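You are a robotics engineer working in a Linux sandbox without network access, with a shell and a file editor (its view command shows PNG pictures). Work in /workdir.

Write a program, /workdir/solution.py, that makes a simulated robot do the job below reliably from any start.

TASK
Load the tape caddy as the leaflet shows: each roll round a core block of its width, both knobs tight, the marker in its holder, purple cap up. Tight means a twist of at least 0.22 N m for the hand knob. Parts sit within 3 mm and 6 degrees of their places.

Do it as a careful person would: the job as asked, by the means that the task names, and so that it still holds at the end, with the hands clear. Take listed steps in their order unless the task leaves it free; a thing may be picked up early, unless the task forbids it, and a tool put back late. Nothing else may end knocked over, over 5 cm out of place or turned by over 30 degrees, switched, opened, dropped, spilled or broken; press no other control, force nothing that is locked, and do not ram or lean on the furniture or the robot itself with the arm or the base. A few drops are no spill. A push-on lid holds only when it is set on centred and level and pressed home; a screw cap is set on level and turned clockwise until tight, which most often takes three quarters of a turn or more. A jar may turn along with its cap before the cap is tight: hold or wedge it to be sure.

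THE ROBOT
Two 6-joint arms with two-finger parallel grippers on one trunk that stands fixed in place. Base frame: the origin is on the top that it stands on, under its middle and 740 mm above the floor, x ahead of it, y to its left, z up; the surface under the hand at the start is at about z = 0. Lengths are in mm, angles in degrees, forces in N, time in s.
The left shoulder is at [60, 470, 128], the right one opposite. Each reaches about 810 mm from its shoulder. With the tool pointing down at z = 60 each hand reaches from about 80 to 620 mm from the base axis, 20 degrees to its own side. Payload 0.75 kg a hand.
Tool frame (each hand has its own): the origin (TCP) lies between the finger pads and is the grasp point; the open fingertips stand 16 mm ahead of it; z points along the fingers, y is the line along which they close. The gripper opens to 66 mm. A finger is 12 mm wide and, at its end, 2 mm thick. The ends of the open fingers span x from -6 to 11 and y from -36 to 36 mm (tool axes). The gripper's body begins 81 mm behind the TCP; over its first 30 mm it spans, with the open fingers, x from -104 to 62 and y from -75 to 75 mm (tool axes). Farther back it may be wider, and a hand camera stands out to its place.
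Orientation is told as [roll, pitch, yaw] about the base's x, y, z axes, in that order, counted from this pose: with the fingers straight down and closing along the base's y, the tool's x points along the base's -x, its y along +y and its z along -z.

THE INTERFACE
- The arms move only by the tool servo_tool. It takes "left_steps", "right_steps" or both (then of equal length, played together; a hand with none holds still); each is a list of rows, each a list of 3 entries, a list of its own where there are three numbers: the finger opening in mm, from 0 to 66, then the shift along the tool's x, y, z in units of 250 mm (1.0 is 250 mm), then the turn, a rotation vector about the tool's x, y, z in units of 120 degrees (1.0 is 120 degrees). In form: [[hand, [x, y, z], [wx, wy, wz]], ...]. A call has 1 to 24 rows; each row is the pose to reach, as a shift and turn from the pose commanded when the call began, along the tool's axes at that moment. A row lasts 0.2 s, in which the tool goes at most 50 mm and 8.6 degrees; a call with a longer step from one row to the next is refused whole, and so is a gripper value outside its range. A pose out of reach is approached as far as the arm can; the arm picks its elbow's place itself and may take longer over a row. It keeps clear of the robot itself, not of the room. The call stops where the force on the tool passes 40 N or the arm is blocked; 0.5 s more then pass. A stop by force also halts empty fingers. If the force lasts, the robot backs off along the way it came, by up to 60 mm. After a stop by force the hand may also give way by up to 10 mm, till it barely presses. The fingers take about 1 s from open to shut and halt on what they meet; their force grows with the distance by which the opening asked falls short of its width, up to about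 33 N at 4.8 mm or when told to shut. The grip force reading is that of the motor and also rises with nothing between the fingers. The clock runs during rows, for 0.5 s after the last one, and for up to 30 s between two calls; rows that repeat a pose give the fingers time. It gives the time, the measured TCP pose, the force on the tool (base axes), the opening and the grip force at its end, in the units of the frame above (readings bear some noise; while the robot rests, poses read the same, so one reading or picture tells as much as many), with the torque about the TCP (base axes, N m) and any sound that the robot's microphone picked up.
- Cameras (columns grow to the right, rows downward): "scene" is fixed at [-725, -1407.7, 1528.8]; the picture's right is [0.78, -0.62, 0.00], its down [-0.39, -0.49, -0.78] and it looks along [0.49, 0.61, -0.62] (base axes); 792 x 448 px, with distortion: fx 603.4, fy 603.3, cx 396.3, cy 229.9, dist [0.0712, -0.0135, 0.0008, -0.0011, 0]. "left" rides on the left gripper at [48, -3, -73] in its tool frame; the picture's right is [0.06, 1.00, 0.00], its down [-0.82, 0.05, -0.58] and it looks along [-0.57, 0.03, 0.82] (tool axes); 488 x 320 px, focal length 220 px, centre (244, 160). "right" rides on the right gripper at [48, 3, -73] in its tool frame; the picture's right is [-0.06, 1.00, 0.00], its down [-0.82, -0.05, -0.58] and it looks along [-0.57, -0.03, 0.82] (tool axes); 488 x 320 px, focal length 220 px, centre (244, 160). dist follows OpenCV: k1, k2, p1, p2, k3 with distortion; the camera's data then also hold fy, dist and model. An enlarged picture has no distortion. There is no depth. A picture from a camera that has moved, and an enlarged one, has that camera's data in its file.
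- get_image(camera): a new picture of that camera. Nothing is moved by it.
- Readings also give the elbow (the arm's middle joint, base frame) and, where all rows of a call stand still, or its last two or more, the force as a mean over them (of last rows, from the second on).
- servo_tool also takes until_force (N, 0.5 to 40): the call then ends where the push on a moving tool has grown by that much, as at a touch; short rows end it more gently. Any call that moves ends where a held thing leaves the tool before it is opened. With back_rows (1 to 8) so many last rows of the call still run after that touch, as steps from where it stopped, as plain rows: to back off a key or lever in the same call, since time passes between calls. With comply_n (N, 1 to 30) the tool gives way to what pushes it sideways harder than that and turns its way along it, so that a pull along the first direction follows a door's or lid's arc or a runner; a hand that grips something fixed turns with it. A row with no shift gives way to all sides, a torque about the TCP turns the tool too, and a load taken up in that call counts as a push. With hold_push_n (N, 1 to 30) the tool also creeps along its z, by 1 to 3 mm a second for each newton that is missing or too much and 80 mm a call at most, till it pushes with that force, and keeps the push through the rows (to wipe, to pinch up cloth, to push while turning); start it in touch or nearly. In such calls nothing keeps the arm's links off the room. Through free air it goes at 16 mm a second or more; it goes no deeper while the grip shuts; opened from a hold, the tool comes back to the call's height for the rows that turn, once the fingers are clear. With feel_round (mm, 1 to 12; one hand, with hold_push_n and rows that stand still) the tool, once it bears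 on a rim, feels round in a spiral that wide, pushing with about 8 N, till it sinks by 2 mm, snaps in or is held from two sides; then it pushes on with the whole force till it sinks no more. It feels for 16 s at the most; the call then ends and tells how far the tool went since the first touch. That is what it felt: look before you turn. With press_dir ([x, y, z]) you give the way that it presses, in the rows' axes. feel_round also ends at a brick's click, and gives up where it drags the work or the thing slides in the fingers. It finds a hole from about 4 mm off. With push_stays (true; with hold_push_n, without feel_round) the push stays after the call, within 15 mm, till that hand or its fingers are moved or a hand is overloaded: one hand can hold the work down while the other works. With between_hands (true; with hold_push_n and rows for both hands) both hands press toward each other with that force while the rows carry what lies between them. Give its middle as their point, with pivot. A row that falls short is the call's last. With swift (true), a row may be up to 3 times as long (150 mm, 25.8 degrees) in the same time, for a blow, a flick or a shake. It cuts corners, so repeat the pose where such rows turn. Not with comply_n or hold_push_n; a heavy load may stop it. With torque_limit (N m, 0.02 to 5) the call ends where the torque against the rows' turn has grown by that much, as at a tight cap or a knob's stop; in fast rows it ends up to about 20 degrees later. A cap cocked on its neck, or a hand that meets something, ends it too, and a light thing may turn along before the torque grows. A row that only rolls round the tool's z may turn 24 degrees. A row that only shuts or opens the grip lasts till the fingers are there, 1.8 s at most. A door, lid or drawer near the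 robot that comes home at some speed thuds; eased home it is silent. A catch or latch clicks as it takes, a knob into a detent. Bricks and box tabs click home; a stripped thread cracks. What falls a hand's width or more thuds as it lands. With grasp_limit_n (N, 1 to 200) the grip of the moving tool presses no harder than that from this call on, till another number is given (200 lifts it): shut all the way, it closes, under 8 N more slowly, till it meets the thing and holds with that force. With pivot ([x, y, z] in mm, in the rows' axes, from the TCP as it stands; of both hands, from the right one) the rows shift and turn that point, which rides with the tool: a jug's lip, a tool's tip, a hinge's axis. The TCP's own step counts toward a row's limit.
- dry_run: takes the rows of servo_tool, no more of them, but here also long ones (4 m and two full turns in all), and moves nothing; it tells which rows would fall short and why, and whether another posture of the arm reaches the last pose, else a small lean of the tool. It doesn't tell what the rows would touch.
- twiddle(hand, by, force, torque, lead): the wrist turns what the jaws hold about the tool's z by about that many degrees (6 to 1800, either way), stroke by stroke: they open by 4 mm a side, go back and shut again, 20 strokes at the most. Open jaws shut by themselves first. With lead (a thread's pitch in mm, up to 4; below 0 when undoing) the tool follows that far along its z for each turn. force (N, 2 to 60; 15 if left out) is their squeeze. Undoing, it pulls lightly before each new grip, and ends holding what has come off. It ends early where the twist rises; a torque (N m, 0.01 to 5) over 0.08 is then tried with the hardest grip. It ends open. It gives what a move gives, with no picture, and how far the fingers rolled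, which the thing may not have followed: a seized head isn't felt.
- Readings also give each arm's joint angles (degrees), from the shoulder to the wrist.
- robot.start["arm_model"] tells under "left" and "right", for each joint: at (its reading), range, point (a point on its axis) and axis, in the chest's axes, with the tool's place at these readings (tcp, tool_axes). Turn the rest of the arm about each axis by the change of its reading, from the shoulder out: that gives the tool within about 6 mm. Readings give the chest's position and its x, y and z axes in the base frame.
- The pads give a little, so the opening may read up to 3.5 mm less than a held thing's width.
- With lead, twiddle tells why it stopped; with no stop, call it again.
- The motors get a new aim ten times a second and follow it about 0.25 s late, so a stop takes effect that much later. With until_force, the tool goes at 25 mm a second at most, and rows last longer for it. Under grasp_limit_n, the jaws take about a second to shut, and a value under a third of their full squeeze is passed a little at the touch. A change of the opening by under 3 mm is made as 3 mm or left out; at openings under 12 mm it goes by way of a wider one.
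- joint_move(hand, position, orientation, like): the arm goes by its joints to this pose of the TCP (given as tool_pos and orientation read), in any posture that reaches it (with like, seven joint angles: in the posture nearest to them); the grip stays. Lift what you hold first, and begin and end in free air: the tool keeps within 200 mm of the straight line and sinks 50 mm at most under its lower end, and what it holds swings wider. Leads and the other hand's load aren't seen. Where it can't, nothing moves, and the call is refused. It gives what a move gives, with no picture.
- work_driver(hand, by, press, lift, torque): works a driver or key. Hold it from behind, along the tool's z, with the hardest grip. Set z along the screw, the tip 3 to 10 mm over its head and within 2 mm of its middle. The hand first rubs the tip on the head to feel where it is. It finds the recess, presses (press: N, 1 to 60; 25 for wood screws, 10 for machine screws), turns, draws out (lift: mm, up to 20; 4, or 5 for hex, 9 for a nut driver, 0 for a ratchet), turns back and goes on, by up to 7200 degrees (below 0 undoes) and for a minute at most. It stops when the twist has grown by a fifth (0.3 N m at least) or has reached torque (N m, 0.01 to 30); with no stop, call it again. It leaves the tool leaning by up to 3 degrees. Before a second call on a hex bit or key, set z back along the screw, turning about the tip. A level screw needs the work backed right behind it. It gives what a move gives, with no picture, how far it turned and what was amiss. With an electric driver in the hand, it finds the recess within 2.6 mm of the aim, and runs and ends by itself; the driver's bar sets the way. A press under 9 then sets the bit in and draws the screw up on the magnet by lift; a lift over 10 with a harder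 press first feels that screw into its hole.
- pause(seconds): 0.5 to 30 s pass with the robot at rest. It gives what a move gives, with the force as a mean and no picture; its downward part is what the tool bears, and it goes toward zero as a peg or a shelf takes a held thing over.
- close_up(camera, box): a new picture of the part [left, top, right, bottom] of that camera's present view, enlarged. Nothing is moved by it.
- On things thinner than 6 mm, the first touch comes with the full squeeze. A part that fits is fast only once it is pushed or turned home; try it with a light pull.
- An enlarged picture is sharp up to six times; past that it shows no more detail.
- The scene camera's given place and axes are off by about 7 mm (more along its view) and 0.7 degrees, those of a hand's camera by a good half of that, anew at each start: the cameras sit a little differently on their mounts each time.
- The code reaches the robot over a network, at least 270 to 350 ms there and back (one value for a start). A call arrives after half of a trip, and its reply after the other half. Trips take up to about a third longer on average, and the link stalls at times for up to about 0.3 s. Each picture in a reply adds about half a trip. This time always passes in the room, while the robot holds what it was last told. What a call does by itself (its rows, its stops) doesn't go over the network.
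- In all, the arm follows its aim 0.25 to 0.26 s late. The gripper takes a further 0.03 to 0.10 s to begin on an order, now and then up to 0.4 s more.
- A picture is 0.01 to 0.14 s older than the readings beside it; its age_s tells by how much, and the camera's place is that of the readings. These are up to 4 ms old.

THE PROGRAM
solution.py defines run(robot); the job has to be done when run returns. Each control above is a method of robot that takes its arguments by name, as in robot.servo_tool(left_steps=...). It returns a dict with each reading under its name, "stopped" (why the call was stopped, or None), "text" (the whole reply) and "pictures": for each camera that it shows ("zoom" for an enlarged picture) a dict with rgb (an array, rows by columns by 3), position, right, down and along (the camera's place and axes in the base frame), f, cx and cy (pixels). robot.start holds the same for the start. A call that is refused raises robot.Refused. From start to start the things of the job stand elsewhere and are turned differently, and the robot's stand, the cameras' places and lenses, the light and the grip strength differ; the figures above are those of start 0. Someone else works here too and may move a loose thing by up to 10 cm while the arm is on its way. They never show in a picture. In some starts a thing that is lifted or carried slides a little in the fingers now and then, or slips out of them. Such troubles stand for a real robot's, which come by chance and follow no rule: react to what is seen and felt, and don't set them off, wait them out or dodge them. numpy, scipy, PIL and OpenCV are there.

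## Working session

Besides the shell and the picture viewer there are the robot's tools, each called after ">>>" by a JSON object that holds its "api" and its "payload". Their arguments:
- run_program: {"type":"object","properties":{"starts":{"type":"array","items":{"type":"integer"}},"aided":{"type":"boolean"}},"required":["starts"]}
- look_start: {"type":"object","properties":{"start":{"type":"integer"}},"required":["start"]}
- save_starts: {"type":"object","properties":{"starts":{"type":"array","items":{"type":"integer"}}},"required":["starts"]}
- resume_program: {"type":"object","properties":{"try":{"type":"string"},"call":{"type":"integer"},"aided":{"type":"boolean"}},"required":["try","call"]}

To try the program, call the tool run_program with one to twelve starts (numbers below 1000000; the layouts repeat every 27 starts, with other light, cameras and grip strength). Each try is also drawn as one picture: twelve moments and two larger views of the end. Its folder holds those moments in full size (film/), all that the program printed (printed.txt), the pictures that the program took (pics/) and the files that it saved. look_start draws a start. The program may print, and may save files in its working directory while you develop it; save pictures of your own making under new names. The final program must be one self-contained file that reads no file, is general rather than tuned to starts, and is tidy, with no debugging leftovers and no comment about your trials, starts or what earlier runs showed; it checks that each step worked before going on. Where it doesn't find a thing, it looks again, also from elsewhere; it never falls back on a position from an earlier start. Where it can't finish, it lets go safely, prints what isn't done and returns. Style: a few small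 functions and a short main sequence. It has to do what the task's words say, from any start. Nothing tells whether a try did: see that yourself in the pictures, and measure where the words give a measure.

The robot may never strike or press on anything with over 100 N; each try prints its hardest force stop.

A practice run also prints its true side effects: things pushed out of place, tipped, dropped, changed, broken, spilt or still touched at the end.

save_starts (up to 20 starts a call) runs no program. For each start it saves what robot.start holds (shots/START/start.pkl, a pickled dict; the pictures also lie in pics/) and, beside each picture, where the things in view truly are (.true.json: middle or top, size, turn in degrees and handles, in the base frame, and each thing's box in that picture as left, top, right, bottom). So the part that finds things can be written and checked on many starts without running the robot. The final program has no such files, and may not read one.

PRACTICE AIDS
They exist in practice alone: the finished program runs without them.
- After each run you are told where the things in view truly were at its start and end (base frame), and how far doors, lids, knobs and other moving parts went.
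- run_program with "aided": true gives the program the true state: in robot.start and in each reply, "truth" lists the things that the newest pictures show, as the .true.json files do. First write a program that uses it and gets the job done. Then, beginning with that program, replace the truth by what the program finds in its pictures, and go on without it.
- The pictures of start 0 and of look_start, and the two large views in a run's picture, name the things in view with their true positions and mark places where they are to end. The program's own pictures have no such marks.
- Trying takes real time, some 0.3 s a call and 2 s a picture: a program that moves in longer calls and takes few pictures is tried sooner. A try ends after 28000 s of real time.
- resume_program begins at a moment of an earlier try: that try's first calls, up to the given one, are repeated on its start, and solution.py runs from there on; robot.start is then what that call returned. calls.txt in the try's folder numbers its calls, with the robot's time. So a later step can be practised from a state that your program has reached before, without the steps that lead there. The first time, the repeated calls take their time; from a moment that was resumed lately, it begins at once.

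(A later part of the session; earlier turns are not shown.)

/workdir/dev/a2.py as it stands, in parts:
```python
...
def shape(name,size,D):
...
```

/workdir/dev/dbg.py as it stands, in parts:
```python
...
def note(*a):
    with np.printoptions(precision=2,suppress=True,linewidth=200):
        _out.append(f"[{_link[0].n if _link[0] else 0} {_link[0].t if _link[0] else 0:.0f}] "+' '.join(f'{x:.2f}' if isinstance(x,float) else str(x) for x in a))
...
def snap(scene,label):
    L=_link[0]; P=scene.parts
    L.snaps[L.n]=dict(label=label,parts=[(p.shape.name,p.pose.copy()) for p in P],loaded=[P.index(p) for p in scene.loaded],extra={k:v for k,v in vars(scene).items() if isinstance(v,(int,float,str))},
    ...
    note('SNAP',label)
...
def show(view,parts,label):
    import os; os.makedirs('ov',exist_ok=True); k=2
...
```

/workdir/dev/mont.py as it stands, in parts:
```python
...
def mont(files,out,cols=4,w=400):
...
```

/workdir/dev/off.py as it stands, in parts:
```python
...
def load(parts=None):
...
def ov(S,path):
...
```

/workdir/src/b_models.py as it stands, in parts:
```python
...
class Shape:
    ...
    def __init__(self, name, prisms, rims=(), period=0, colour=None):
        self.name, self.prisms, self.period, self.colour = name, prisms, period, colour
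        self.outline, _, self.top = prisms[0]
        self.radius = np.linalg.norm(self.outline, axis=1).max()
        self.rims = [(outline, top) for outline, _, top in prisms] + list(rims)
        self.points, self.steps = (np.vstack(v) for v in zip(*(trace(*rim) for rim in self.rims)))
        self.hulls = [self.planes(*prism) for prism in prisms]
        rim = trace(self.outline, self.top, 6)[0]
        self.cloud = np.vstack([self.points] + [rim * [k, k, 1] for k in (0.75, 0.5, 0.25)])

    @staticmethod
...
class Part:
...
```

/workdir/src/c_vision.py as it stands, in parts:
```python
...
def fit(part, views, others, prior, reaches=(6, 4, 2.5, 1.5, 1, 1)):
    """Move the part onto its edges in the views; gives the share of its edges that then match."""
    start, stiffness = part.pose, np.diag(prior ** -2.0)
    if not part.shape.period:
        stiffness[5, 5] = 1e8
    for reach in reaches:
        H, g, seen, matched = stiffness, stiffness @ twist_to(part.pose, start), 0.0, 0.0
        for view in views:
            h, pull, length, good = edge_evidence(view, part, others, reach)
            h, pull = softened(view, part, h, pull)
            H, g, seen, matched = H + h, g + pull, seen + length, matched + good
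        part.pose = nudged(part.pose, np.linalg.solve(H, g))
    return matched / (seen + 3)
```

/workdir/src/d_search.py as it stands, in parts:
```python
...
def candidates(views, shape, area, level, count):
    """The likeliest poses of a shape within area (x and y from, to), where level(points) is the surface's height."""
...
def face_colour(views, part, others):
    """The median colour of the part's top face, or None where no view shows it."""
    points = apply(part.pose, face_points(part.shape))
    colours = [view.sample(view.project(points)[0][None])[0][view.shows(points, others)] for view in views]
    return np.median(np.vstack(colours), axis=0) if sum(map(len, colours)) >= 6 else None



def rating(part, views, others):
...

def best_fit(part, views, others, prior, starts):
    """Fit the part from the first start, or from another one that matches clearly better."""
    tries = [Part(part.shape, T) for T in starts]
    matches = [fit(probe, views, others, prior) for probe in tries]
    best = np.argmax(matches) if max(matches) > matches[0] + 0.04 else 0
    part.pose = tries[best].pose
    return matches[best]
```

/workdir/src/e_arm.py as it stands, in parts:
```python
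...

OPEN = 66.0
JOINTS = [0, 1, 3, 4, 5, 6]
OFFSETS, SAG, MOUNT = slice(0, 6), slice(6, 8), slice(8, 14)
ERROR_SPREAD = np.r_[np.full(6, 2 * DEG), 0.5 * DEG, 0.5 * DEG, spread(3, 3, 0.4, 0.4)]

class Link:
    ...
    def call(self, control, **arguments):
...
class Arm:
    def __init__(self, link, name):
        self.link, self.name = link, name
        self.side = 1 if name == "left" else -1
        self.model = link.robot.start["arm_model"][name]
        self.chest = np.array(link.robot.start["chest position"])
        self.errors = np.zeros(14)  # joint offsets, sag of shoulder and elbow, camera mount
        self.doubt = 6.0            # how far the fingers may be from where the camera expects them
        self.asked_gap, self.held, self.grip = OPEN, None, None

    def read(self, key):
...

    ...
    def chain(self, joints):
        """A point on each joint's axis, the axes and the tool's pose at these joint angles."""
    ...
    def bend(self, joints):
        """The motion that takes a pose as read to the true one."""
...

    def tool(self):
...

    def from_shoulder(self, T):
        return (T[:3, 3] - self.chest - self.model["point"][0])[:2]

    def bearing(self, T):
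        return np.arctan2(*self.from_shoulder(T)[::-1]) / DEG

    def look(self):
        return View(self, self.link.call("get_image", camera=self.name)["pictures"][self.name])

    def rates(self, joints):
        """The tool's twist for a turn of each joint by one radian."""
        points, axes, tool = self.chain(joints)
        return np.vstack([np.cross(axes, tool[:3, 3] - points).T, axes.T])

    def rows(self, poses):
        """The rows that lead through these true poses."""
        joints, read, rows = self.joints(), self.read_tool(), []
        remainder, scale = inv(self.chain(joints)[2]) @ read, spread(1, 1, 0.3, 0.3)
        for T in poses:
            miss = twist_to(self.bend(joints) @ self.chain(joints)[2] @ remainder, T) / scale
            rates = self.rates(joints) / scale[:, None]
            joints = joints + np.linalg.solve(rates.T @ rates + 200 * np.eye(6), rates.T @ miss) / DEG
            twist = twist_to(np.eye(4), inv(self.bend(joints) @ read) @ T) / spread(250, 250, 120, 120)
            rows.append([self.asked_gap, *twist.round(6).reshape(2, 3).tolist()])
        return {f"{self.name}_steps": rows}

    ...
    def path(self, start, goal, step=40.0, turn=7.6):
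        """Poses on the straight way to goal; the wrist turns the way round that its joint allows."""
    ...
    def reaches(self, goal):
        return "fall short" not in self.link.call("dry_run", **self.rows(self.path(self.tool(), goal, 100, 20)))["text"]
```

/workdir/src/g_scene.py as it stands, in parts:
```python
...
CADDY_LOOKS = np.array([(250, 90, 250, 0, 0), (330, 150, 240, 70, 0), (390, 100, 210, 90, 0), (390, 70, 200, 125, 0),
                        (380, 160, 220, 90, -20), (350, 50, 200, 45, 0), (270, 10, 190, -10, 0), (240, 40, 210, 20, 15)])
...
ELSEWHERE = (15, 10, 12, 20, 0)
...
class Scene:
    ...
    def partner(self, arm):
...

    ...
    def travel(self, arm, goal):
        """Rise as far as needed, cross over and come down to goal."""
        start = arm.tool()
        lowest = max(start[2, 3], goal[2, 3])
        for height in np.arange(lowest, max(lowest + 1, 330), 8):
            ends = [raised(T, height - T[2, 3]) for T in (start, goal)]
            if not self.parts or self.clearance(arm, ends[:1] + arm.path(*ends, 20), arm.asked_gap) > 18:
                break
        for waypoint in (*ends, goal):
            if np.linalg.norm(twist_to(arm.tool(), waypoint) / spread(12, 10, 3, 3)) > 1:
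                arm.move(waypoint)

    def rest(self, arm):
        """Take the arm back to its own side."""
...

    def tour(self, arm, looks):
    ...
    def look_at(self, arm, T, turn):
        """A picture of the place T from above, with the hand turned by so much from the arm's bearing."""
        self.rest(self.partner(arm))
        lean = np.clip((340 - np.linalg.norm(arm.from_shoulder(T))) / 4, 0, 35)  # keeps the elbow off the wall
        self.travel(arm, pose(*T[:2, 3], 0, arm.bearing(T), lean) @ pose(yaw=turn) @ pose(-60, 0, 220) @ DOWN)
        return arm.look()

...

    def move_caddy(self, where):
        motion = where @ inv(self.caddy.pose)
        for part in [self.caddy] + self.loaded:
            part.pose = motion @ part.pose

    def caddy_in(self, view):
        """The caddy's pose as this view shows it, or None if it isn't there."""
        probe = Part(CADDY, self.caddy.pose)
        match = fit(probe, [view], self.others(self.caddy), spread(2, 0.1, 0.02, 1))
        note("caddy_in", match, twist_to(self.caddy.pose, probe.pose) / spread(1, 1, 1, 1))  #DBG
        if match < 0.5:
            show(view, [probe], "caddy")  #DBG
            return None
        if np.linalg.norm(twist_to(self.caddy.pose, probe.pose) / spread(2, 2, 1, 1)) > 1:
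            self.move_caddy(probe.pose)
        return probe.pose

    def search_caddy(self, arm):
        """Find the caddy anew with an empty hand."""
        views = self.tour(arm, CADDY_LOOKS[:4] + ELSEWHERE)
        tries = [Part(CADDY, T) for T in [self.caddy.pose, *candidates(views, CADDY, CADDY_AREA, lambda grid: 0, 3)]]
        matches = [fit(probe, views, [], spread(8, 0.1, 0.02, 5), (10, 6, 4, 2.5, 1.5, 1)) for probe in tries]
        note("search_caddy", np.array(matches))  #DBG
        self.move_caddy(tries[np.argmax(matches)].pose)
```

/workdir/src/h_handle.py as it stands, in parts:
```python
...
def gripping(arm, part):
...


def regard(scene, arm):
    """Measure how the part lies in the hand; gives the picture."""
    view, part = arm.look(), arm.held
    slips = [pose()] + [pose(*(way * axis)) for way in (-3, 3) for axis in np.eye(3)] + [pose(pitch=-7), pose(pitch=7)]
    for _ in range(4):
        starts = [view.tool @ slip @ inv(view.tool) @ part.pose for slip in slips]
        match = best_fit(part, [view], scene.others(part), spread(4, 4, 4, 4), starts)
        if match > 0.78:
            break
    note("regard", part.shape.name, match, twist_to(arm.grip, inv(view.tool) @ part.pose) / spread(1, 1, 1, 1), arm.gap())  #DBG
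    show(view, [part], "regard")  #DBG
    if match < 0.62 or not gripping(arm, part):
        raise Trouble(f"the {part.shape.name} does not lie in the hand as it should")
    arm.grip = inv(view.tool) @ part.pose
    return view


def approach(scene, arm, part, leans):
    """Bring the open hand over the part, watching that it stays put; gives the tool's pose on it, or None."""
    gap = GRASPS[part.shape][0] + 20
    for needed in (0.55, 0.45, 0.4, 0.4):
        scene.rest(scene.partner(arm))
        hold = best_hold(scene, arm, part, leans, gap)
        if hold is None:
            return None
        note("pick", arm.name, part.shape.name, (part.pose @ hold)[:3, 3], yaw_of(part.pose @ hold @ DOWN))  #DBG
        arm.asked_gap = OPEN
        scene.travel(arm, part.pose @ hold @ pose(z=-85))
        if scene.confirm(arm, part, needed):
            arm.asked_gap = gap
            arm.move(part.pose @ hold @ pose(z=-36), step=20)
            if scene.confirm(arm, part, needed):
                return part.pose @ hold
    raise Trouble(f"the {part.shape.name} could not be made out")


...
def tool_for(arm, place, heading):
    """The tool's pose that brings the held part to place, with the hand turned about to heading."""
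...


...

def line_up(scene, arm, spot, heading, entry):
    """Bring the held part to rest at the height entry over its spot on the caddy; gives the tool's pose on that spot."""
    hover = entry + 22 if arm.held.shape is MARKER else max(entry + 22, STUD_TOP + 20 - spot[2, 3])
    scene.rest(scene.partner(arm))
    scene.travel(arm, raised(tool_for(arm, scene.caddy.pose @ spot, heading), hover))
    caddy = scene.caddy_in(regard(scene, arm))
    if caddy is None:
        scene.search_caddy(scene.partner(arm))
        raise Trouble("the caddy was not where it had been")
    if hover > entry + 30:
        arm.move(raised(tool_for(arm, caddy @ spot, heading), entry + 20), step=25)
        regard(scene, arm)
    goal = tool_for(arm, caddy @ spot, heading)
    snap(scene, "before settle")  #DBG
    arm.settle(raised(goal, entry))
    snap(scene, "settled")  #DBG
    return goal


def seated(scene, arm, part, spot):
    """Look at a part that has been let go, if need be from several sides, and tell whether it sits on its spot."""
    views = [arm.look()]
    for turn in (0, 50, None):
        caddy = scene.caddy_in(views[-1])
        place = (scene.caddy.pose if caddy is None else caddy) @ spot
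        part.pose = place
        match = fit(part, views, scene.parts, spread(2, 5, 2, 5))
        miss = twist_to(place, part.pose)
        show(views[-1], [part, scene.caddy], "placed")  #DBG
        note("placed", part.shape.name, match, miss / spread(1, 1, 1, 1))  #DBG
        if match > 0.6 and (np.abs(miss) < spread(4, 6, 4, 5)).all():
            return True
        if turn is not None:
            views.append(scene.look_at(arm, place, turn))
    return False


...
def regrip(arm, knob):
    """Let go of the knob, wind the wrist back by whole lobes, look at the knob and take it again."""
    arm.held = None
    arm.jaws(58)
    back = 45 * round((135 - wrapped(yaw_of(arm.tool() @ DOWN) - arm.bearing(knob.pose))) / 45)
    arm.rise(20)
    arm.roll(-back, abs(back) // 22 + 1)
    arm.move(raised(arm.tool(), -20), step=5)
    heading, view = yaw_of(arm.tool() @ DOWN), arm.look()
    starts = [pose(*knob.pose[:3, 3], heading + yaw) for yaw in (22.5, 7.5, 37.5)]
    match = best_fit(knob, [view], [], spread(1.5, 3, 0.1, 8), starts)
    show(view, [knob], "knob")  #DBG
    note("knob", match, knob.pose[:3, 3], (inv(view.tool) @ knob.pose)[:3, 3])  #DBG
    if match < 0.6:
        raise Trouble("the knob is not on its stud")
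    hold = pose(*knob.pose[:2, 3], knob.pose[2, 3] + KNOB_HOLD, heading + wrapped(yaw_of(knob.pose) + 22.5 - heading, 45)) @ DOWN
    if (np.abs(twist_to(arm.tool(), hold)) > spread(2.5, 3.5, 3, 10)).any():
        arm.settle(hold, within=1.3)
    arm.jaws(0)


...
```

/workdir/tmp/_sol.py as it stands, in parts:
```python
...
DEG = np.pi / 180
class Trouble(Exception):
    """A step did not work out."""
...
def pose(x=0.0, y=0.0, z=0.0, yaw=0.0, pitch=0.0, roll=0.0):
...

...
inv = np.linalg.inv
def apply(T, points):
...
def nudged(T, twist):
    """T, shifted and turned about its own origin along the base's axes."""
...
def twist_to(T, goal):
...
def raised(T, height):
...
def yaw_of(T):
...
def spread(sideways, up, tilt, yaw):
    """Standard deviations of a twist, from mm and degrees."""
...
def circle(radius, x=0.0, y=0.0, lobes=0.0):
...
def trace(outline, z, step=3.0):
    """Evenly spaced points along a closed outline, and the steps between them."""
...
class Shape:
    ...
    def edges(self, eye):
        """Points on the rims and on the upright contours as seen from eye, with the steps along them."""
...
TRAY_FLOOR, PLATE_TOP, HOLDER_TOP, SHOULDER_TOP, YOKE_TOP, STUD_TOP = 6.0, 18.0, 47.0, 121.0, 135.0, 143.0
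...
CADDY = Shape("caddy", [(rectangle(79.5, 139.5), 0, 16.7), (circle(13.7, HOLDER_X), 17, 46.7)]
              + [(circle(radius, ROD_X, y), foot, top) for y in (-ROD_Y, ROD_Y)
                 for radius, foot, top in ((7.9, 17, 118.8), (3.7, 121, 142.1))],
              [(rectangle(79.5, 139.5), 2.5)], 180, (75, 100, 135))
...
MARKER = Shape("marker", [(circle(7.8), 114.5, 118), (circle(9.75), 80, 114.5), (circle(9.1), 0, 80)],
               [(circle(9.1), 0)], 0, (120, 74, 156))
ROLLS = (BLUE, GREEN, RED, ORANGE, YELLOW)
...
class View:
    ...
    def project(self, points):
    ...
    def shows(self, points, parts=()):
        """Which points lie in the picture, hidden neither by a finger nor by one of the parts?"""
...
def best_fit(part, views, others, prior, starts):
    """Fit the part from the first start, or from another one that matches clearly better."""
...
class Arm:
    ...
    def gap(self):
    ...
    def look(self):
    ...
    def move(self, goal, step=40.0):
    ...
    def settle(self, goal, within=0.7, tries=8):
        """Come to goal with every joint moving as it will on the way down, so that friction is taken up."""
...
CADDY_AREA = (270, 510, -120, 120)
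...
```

```bash
cd /workdir; cp -r src bak/src_v3; python3 - <<'E'
import re
def sub(f,a,b,n=1):
    s=open(f).read(); assert s.count(a)>=1,(f,a); open(f,'w').write(s.replace(a,b) if n==0 else s.replace(a,b,n))
f='src/e_arm.py'
sub(f,'''OPEN = 66.0
''','''OPEN = 66.0
SPAN, HAND_LENGTH = 606.0, 200.0  # from the shoulder to the wrist at full stretch, and on to the TCP
ELBOW_LIMIT = 515.0               # in y; the wall on the left is not far beyond
''')
sub(f,'''        self.errors = np.zeros(14)''','''        self.shoulder = self.chest + self.model["point"][1]
        self.errors = np.zeros(14)''')
sub(f,'''    def from_shoulder(self, T):
        return (T[:3, 3] - self.chest - self.model["point"][0])[:2]

    def bearing(self, T):
        return np.arctan2(*self.from_shoulder(T)[::-1]) / DEG
''','''    def bearing(self, T):
        return np.arctan2(*(T[:3, 3] - self.shoulder)[1::-1]) / DEG

    def to_wrist(self, T):
        return apply(T, [0, 0, -HAND_LENGTH]) - self.shoulder

    def drawn_in(self, T):
        """T, moved level toward the shoulder if it would stretch the arm."""
        line = self.to_wrist(T)
        excess = max(0, 1 - np.sqrt(max(0, (SPAN - 4) ** 2 - line[2] ** 2)) / np.hypot(*line[:2]))
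        return nudged(T, np.r_[-excess * line[:2], 0, 0, 0, 0])

    def at_ease(self, T):
        """With the tool at T, is the wrist bent downward and the elbow off the wall?"""
        line = self.to_wrist(T)
        across = np.cross([0, 0, 1], line) / np.hypot(*line[:2])
        elbow = Rotation.from_rotvec(-across * np.arccos(min(np.linalg.norm(line) / SPAN, 1))).apply(line)
        elbow *= SPAN / 2 / np.linalg.norm(line)
        return np.cross(across, line - elbow) @ T[:3, 2] > 0.1 * SPAN and self.shoulder[1] + elbow[1] < ELBOW_LIMIT
''')
sub(f,'''inv(self.bend(joints) @ read) @ T) / spread(250''','''inv(read) @ aim) / spread(250''')
sub(f,'''            twist = twist_to(np.eye(4)''','''            aim = self.drawn_in(inv(self.bend(joints)) @ T)
            twist = twist_to(np.eye(4)''')
sub(f,'''        for T in poses:
            miss = twist_to(self.bend(joints) @ self.chain(joints)[2] @ remainder, T) / scale''','''        for T in poses:
            miss = twist_to(self.bend(joints) @ self.chain(joints)[2] @ remainder, self.drawn_in(T)) / scale''')
sub(f,'''        return "fall short" not in self.link.call("dry_run", **self.rows(self.path(self.tool(), goal, 100, 20)))["text"]
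''','''        if np.linalg.norm(self.to_wrist(goal)) > SPAN - 10:
            return False
        rows = self.rows(self.path(self.tool(), goal, 100, 20))
        return "fall short" not in self.link.call("dry_run", **rows)["text"]
''')
f='src/g_scene.py'
sub(f,'''        lowest = max(start[2, 3], goal[2, 3])
        for height in np.arange(lowest, max(lowest + 1, 330), 8):
            ends = [raised(T, height - T[2, 3]) for T in (start, goal)]
''','''        for height in np.arange(min(start[2, 3], goal[2, 3], 320), 330, 8):
            ends = [raised(T, max(0, height - T[2, 3])) for T in (start, goal)]
''')
sub(f,'''np.linalg.norm(arm.from_shoulder(T))''','''np.linalg.norm(T[:2, 3] - arm.shoulder[:2])''')
f='src/b_models.py'
sub(f,'''        self.cloud = np.vstack([self.points] + [rim * [k, k, 1] for k in (0.75, 0.5, 0.25)])
''','''        sides = [trace(outline, z, 8)[0] for outline, foot, top in prisms for z in np.arange(foot, top, 20)]
        self.cloud = np.vstack([self.points] + sides + [rim * [k, k, 1] for k in (0.75, 0.5, 0.25)])
''')
f='src/c_vision.py'
sub(f,'''        stiffness[5, 5] = 1e8
''','''        stiffness[3:, 3:] += 1e8 * np.outer(start[:3, 2], start[:3, 2])
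''')
E
cat > dev/d25.py <<'E'
# caddy_in robustness offline
import sys,re,pickle,time
from off import *
S=load(); rng=np.random.default_rng(0)
SH={s.name:s for s in S.LOOSE+[S.CADDY,S.TRAY]}
shifts=[(0,0)]+[(r*np.cos(a),r*np.sin(a)) for r,k in((3.5,6),(7,6)) for a in np.arange(k)*2*np.pi/k+r]
for run in sys.argv[1:]:
    R='/workdir/runs/'+run; snaps=pickle.load(open(R+'/snaps.pkl','rb'))
    for l in open(R+'/out.txt'):
        m=re.match(r'\[(\d+) \d+\] caddy_in',l)
        if not m: continue
        n=int(m[1]); fs=glob.glob(f'{R}/ov/{n:04d}_regard.pkl')+glob.glob(f'{R}/ov/{n:04d}_placed.pkl')
        if not fs: continue
        v,ps=ov(S,fs[0]); s=snaps[max(k for k in snaps if k<=n)]; parts=[S.Part(SH[k],T) for k,T in s['parts']]
        others=[parts[i] for i in s['loaded']]+[ps[0]]; C=parts[0].pose; res={0:[],1:[]}
        stud=[S.ROD_X,75*np.sign(ps[0].pose[1,3]-C[1,3]),143]
        for t in range(4):
            T=S.nudged(C,np.r_[rng.uniform(-6,6,2),0,0,0,rng.uniform(-1.5,1.5)*S.DEG]) if t else C
            p=S.Part(S.CADDY,T); m0=S.fit(p,[v],others,S.spread(2,.1,.02,1)); res[0].append(np.r_[S.apply(p.pose,stud),m0])
            p=S.Part(S.CADDY,T); m1=S.best_fit(p,[v],others,S.spread(2,1,.3,1),[S.nudged(T,np.r_[x,y,0,0,0,0]) for x,y in shifts]); res[1].append(np.r_[S.apply(p.pose,stud),m1])
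        a,b=np.array(res[0]),np.array(res[1])
        print(run[-6:],n,fs[0][-10:-4],ps[0].shape.name[:6],'old',a[:,3],np.ptp(a[:,:2],axis=0),'new',b[:,3],np.ptp(b[:,:2],axis=0),np.median(b[:,:3],0)-a[0,:3],flush=True)
E
cd dev; (python3 d25.py 022_start5 > ../tmp/a.txt &  python3 d25.py 022_start6 > ../tmp/b.txt; wait); cat ../tmp/a.txt ../tmp/b.txt | sed -E 's/ +/ /g'; nproc
```

```text
start5 100 regard thick old [0.85 0.85 0.45 0.87] [2.69 1.89] new [0.86 0.84 0.85 0.85] [0.17 1.03] [-0.11 0.38 0.66]
start5 108 placed thick old [0.87 0.38 0.35 0.41] [11.39 8.69] new [0.88 0.87 0.83 0.89] [0.67 2.03] [ 0.18 -0.36 0.48]
start5 125 regard thin c old [0.81 0.81 0.82 0.8 ] [0.44 0.75] new [0.85 0.82 0.83 0.81] [0.56 0.97] [-0.31 -0.17 -0.25]
start5 133 placed thin c old [0.88 0.24 0.89 0.62] [7.63 4.5 ] new [0.88 0.88 0.88 0.88] [0.21 0.15] [ 0.11 -0.08 0.15]
start5 150 regard blue t old [0.81 0.72 0.82 0.8 ] [1.39 3.88] new [0.81 0.81 0.82 0.8 ] [1.21 1.35] [0.25 0.28 0.28]
start5 163 placed blue t old [0.86 0.39 0.5 0.77] [7.39 8.63] new [0.84 0.85 0.87 0.86] [0.33 0.26] [-0.18 -0.01 0.18]
start5 198 regard green old [0.9 0.89 0.86 0.89] [0.52 0.61] new [0.9 0.9 0.9 0.89] [0.61 0.71] [-0.43 -0.05 -0.14]
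start5 208 placed green old [0.86 0.86 0.28 0.2 ] [5.79 6.8 ] new [0.88 0.89 0.88 0.88] [0.37 0.17] [ 0.03 -0.11 -0.1 ]
start5 244 regard thick old [0.86 0.73 0.84 0.45] [1.93 3.89] new [0.86 0.86 0.87 0.89] [0.45 0.66] [0.07 0.02 0.57]
start5 253 placed thick old [0.85 0.85 0.86 0.46] [4.56 5.85] new [0.87 0.88 0.87 0.83] [0.28 2.43] [ 0.04 -0.13 0.06]
start5 270 regard thick old [0.77 0.31 0.48 0.63] [3.18 9.36] new [0.77 0.77 0.77 0.79] [0.22 1.06] [-0.19 0.24 -0.41]
start5 278 placed thick old [0.87 0.25 0.21 0.88] [3.16 5.02] new [0.88 0.88 0.87 0.88] [0.22 0.07] [ 0.05 0.01 -0.01]
start5 296 regard red ta old [0.83 0.41 0.39 0.8 ] [5.16 3.81] new [0.83 0.84 0.83 0.82] [1.65 1.25] [ 1.14 -0.21 0.24]
start5 308 placed red ta old [0.83 0.61 0.59 0.75] [2.76 3.2 ] new [0.85 0.79 0.85 0.84] [0.54 0.55] [-0.12 0.03 0.56]
start5 346 regard orange old [0.82 0.31 0.84 0.3 ] [3.5 5.32] new [0.81 0.82 0.84 0.81] [0.36 1.3 ] [-0.26 0. -0.18]
start5 355 placed orange old [0.83 0.46 0.25 0.46] [5.79 8.24] new [0.83 0.85 0.81 0.82] [0.33 0.53] [ 0.03 -0.05 0.01]
start5 371 regard thin c old [0.81 0.58 0.82 0.81] [0.97 4.16] new [0.81 0.81 0.8 0.82] [1.37 0.74] [-0.13 -0.26 0.02]
start5 379 placed thin c old [0.87 0.7 0.21 0.28] [14.69 3.95] new [0.86 0.85 0.86 0.86] [0.69 0.61] [ 0.15 -0.33 0.02]
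start5 417 regard yellow old [0.86 0.7 0.85 0.39] [0.93 6.92] new [0.86 0.86 0.84 0.86] [0.32 0.67] [-0.1 -0.17 0.22]
start5 426 placed yellow old [0.81 0.23 0.21 0.23] [ 7.37 11.84] new [0.86 0.78 0.82 0.78] [1.52 2.53] [-0.39 -0.36 -0.01]
start5 442 regard yoke old [0.86 0.44 0.49 0.56] [ 8.72 12. ] new [0.87 0.87 0.89 0.87] [0.38 0.37] [-0.08 -0.23 0.57]
start5 449 placed yoke old [0.8 0.69 0.55 0.55] [0.26 5.08] new [0.82 0.8 0.81 0.81] [1.96 1.12] [ 0.47 -0.3 0.22]
start5 484 regard hand k old [0.92 0.5 0.88 0.92] [2.96 1.38] new [0.91 0.91 0.9 0.92] [1.27 0.25] [-0.15 0.11 0.79]
start5 585 regard hand k old [0.46 0. 0.4 0.21] [6.01 7.18] new [0.46 0.48 0.4 0.52] [ 7.71 18.39] [-0.36 -0.4 -0.01]
start5 602 regard hand k old [0.37 0.27 0.41 0.16] [11.13 11.51] new [0.47 0.49 0.41 0.46] [ 4.05 13.13] [ 2.71 -6.31 0.4 ]
start5 619 regard hand k old [0.48 0.51 0.58 0.59] [3.05 0.61] new [0.56 0.51 0.6 0.59] [2.93 0.61] [ 0.75 -0.22 0.18]
start5 636 regard hand k old [0.85 0.72 0.6 0.53] [9.88 6.22] new [0.88 0.88 0.86 0.76] [3.39 1.18] [ 0.19 -0.02 0.48]
start5 739 regard marker old [0.65 0.61 0.4 0.36] [7.58 6.01] new [0.85 0.82 0.84 0.85] [0.11 0.3 ] [-5.54 -2.87 2.42]
start5 747 placed marker old [0.67 0.2 0.55 0.47] [12.45 4.73] new [0.84 0.61 0.8 0.84] [7.55 5.08] [-5.63 -3.01 1.16]
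start6 102 regard thick old [0.85 0.74 0.72 0.85] [2.54 1.78] new [0.85 0.82 0.86 0.85] [0.42 2.38] [-0.14 0.73 1.18]
start6 113 placed thick old [0.84 0.34 0.2 0.25] [14.12 11.18] new [0.87 0.87 0.86 0.83] [0.48 1.4 ] [ 0.17 -0.38 0.8 ]
start6 131 regard thin c old [0.65 0.4 0.41 0.84] [1.46 5.1 ] new [0.8 0.84 0.81 0.81] [0.52 2.93] [-0.17 -1.66 0.32]
start6 147 regard thin c old [0.63 0.24 0.8 0.72] [7.25 2.94] new [0.89 0.9 0.9 0.9 ] [0.37 2.62] [ 0.15 -2.68 -0.03]
start6 160 regard thin c old [0.7 0.5 0.67 0.7 ] [0.22 3.42] new [0.9 0.88 0.91 0.91] [0.6 0.28] [-0.17 -0.37 0.36]
start6 173 regard thin c old [0.86 0.33 0.36 0.39] [8.59 4.79] new [0.88 0.89 0.8 0.68] [0.67 2.52] [-0.22 1.03 0.39]
start6 182 placed thin c old [0.79 0.77 0.65 0.78] [1.15 0.26] new [0.8 0.81 0.8 0.77] [0.37 0.26] [ 0.02 -0.03 -0.26]
2
```

```bash
cd /workdir; cat > dev/sub.py <<'E'
def sub(f,a,b):
    f='/workdir/src/'+f; s=open(f).read(); assert s.count(a)==1,(f,s.count(a),a); open(f,'w').write(s.replace(a,b))
def swap(f,start,end,new):
    """replace from the line starting with `start` up to (not including) `end`"""
    f='/workdir/src/'+f; s=open(f).read(); assert s.count(start)==1,(f,start,s.count(start)); i=s.index(start); j=len(s) if end is None else s.index(end,i+1); open(f,'w').write(s[:i]+new+s[j:])
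E
cd dev; python3 - <<'E'
from sub import *
swap('d_search.py','def best_fit(',None,'''def best_fit(part, views, others, prior, motions):
    """Fit the part till it stays put, also trying whether one of these motions leads to a clearly better match."""
    for _ in range(4):
        start = part.pose
        tries = [Part(part.shape, motion @ start) for motion in [np.eye(4), *motions]]
        matches = [fit(probe, views, others, prior) for probe in tries]
        best = np.argmax(matches) if max(matches) > matches[0] + 0.03 else 0
        part.pose = tries[best].pose
        if np.linalg.norm(twist_to(start, part.pose) / prior) < 0.25:
            break
    return matches[best]
''')
sub('d_search.py','''>= 6 else None


''','''>= 6 else None

''')
swap('g_scene.py','    def move_caddy(',None,'''    def move_caddy(self, where):
        motion = pose(*where[:2, 3], 0, yaw_of(where)) @ inv(self.caddy.pose)
        for part in [self.caddy] + self.loaded:
            part.pose = motion @ part.pose

    def caddy_in(self, view):
        """The caddy's pose as this view shows it, or None if it isn't there."""
        probe = Part(CADDY, self.caddy.pose)
        shifts = [pose(radius * np.cos(a), radius * np.sin(a)) for radius in (3.5, 7) for a in np.arange(6) * 1.05 + radius]
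        match = best_fit(probe, [view], self.others(self.caddy), spread(2, 1, 0.3, 1), shifts)
        note("caddy_in", match, twist_to(self.caddy.pose, probe.pose) / spread(1, 1, 1, 1))  #DBG
        show(view, [probe], "caddy")  #DBG
        if match < 0.62:
            return None
        self.move_caddy(probe.pose)
        return probe.pose

    def search_caddy(self, arm):
        """Find the caddy anew with an empty hand."""
        views, fits = self.tour(arm, CADDY_LOOKS[[0, 1, 5, 6]] + ELSEWHERE), []
        for start in [self.caddy.pose, *candidates(views, CADDY, CADDY_AREA, lambda grid: 0, 3)]:
            probe = Part(CADDY, start)
            self.move_caddy(start)
            match = fit(probe, views, self.loaded, spread(8, 0.1, 0.02, 5), (14, 10, 6, 4, 2.5, 1.5, 1))
            fits.append((match, probe.pose))
        note("search_caddy", np.array([f[0] for f in fits]))  #DBG
        self.move_caddy(max(fits, key=lambda entry: entry[0])[1])
''')
swap('h_handle.py','def regard(','def approach(','''def regard(scene, arm):
    """Measure how the part lies in the hand; gives the picture."""
    view, part = arm.look(), arm.held
    slips = [pose(*(way * axis)) for way in (-3, 3) for axis in np.eye(3)] + [pose(pitch=-7), pose(pitch=7)]
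    motions = [view.tool @ slip @ inv(view.tool) for slip in slips]
    match = best_fit(part, [view], scene.others(part), spread(4, 4, 4, 4), motions)
    note("regard", part.shape.name, match, twist_to(arm.grip, inv(view.tool) @ part.pose) / spread(1, 1, 1, 1), arm.gap())  #DBG
    show(view, [part], "regard")  #DBG
    if match < 0.62 or not gripping(arm, part):
        raise Trouble(f"the {part.shape.name} does not lie in the hand as it should")
    arm.grip = inv(view.tool) @ part.pose
    return view


''')
swap('h_handle.py','def line_up(','def seated(','''def line_up(scene, arm, spot, heading, entry):
    """Bring the held part to rest at the height entry over its spot on the caddy; gives the tool's pose on that spot."""
    part = arm.held
    hover = raised(spot, entry + 22 if part.shape is MARKER else max(entry + 22, STUD_TOP + 20 - spot[2, 3]))
    aside = pose(70 if part.shape in ROLLS else -35)  # from there the camera sees the stud
    scene.rest(scene.partner(arm))
    scene.travel(arm, tool_for(arm, scene.caddy.pose @ aside @ hover, heading))
    caddy = scene.caddy_in(regard(scene, arm))
    if caddy is None:
        scene.search_caddy(scene.partner(arm))
        raise Trouble("the caddy was not where it had been")
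    arm.move(tool_for(arm, caddy @ hover, heading), step=25)
    snap(scene, "before settle")  #DBG
    for _ in range(3):
        arm.settle(tool_for(arm, caddy @ raised(spot, entry), heading))
        regard(scene, arm)
        note("off", twist_to(part.pose, caddy @ raised(spot, entry))[:3])  #DBG
        if np.linalg.norm(twist_to(part.pose, caddy @ raised(spot, entry))[:2]) < 1.3:
            break
    snap(scene, "settled")  #DBG
    return tool_for(arm, caddy @ spot, heading)


''')
sub('h_handle.py','''    starts = [pose(*knob.pose[:3, 3], heading + yaw) for yaw in (22.5, 7.5, 37.5)]
    match = best_fit(knob, [view], [], spread(1.5, 3, 0.1, 8), starts)
''','''    knob.pose = pose(*knob.pose[:3, 3], heading + 22.5)
    turns = [knob.pose @ pose(yaw=yaw) @ inv(knob.pose) for yaw in (-15, 15)]
    match = best_fit(knob, [view], [], spread(1.5, 3, 0.1, 8), turns)
''')
E
sed -i 's/\[S.nudged(T,np.r_\[x,y,0,0,0,0\]) for x,y in shifts\]/[S.pose(x,y) for x,y in shifts[1:]]/' d25.py
(python3 d25.py 022_start5 > ../tmp/a.txt &  python3 d25.py 022_start6 > ../tmp/b.txt; wait); cat ../tmp/a.txt ../tmp/b.txt | sed -E 's/ +/ /g; s/old.*new//'
```

```text
start5 100 regard thick  [0.86 0.87 0.87 0.87] [0.1 0.13] [-0.21 0.44 0.87]
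start5 108 placed thick  [0.89 0.89 0.89 0.89] [0.02 0.02] [ 0.11 -0.15 0.48]
start5 125 regard thin c  [0.84 0.83 0.83 0.82] [0.29 0.17] [-0.2 0.17 -0.4 ]
start5 133 placed thin c  [0.88 0.88 0.88 0.88] [0.01 0.01] [ 0.02 -0.09 0.17]
start5 150 regard blue t  [0.81 0.82 0.82 0.81] [0.1 0.23] [1.15 0.82 0.8 ]
start5 163 placed blue t  [0.86 0.86 0.86 0.85] [0.01 0.02] [-0.02 -0.06 0.22]
start5 198 regard green  [0.89 0.9 0.9 0.89] [0.16 0.16] [-0.24 0.2 -0.2 ]
start5 208 placed green  [0.89 0.89 0.89 0.89] [0.02 0.02] [ 0.15 -0.16 -0.09]
start5 244 regard thick  [0.86 0.88 0.86 0.87] [0.08 0.15] [0.1 0.24 0.83]
start5 253 placed thick  [0.89 0.89 0.89 0.89] [0.04 0.05] [ 0.17 -0.02 0.01]
start5 270 regard thick  [0.77 0.77 0.77 0.77] [0.17 0.35] [-0.17 0.17 -0.63]
start5 278 placed thick  [0.88 0.88 0.88 0.88] [0.02 0.02] [0.07 0.01 0.01]
start5 296 regard red ta  [0.84 0.84 0.83 0.84] [0.34 0.4 ] [1.49 0.85 0.71]
start5 308 placed red ta  [0.86 0.86 0.86 0.85] [0.15 0.2 ] [-0.37 0.44 1.43]
start5 346 regard orange  [0.84 0.83 0.81 0.84] [0.1 0.11] [-0.49 0.43 -0.54]
start5 355 placed orange  [0.83 0.84 0.84 0.87] [0.03 0.29] [ 0.02 -0. -0.07]
start5 371 regard thin c  [0.81 0.79 0.79 0.82] [0.64 0.4 ] [-0.09 -0.13 0.06]
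start5 379 placed thin c  [0.87 0.87 0.87 0.86] [0.02 0.03] [ 0.14 -0.24 0.09]
start5 417 regard yellow  [0.85 0.83 0.86 0.84] [0.12 0.19] [-0.12 -0.22 0.42]
start5 426 placed yellow  [0.85 0.86 0.8 0.86] [1.2 1.43] [-0.87 -1.64 0.93]
start5 442 regard yoke  [0.87 0.87 0.87 0.86] [0.07 0.15] [-0.28 -0.24 1.01]
start5 449 placed yoke  [0.83 0.83 0.82 0.82] [1.86 1.05] [ 0.47 -0.52 0.39]
start5 484 regard hand k  [0.92 0.92 0.9 0.92] [0.98 0.39] [-0.72 -0.05 1.16]
start5 585 regard hand k  [0.46 0.46 0.48 0.57] [ 4.3 17.7] [ 3.28 -0.44 0.47]
start5 602 regard hand k  [0.49 0.49 0.48 0.49] [0.43 0.44] [ 3.92 -5.39 0.33]
start5 619 regard hand k  [0.56 0.59 0.54 0.59] [8.75 1.36] [ 1.99 -0.24 0.35]
start5 636 regard hand k  [0.86 0.87 0.87 0.86] [4.03 1.28] [0.72 0.26 1.4 ]
start5 739 regard marker  [0.91 0.91 0.91 0.91] [0.08 0.07] [-4.25 -3.43 5.11]
start5 747 placed marker  [0.83 0.94 0.93 0.95] [0.39 1. ] [-6.53 -4.4 5.8 ]
start6 102 regard thick  [0.84 0.85 0.85 0.85] [0.04 0.19] [-0.28 1.06 1.69]
start6 113 placed thick  [0.87 0.86 0.86 0.86] [0.03 0.14] [ 0.21 -0.46 1. ]
start6 131 regard thin c  [0.83 0.83 0.84 0.83] [0.01 0.01] [-0.14 -2.85 0.19]
start6 147 regard thin c  [0.89 0.89 0.89 0.89] [0.19 2.42] [ 0.31 -2.71 -0.04]
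start6 160 regard thin c  [0.91 0.9 0.91 0.91] [0.01 0.07] [-0.3 -0.33 0.33]
start6 173 regard thin c  [0.89 0.9 0.89 0.89] [0.01 0.02] [-0.09 -0.08 -0.1 ]
start6 182 placed thin c  [0.81 0.81 0.81 0.81] [0.02 0.02] [-0.04 0.06 -0.38]
```

```bash
cd /workdir/dev; cat > d26.py <<'E'
import sys,re,pickle,time
from off import *
S=load(); SH={s.name:s for s in S.LOOSE+[S.CADDY,S.TRAY]}
shifts=[S.pose(r*np.cos(a),r*np.sin(a)) for r in (3.5,7) for a in np.arange(6)*1.05+r]
R='/workdir/runs/'+sys.argv[1]; snaps=pickle.load(open(R+'/snaps.pkl','rb')); ims=[]
for n in map(int,sys.argv[2:]):
    fs=glob.glob(f'{R}/ov/{n:04d}_regard.pkl')+glob.glob(f'{R}/ov/{n:04d}_placed.pkl')
    v,ps=ov(S,fs[0]); s=snaps[max(k for k in snaps if k<=n)]; parts=[S.Part(SH[k],T) for k,T in s['parts']]
    others=[parts[i] for i in s['loaded']]+[ps[0]]; C=parts[0].pose
    p=S.Part(S.CADDY,C); m=S.best_fit(p,[v],others,S.spread(2,1,.3,1),shifts)
    print(n,m,C[:3,3],S.yaw_of(C),S.twist_to(C,p.pose)/S.spread(1,1,1,1))
    im=cv2.resize(np.clip(v.image[:,:,::-1],0,255).astype(np.uint8),None,fx=2,fy=2,interpolation=cv2.INTER_CUBIC)
    X=S.apply(p.pose,p.shape.edges(S.apply(S.inv(p.pose),v.camera[:3,3]))[0]); X=X[v.shows(X,others+[p])]
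    for u in v.project(X)[0]: cv2.circle(im,(int((u[0]+.5)*2),int((u[1]+.5)*2)),2,(0,255,0),-1)
    ims.append(im)
mont(ims,'../tmp/m.png',2,700)
E
python3 d26.py 022_start5 585 619 636 739; tail -5 ../runs/022_start5/printed.txt; grep -n -E "search_caddy|TROUBLE" ../runs/022_start5/out.txt
```

```text
585 0.4659539722094155 [397.3   -8.45   0.  ] 2.4787795249078735 [-0.24  0.41  0.27  0.07  0.08  2.53]
619 0.5772885607875677 [394.77  -5.65   0.03] 3.9674220243128704 [-0.08 -2.04 -0.19  0.    0.01  0.21]
636 0.8647614236674596 [395.02  -7.01   0.07] 3.9276737071576306 [ 0.03 -0.43  1.03 -0.44  0.68  0.14]
739 0.9144316765725997 [395.02  -7.01   0.07] 3.9276737071576306 [-5.38 -4.53  5.05 -0.39  0.77 -1.85]
Trying again: the caddy was not where it had been
Trying again: the caddy was not where it had been
Trying again: the caddy was not where it had been
The caddy is loaded.
326:[595 1020] search_caddy [0.38 0.45 0.4  0.31]
327:[595 1020] TROUBLE the caddy was not where it had been
332:[612 1051] search_caddy [0.45 0.54 0.39 0.3 ]
333:[612 1051] TROUBLE the caddy was not where it had been
338:[629 1082] search_caddy [0.62 0.58 0.4  0.35]
339:[629 1082] TROUBLE the caddy was not where it had been
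```

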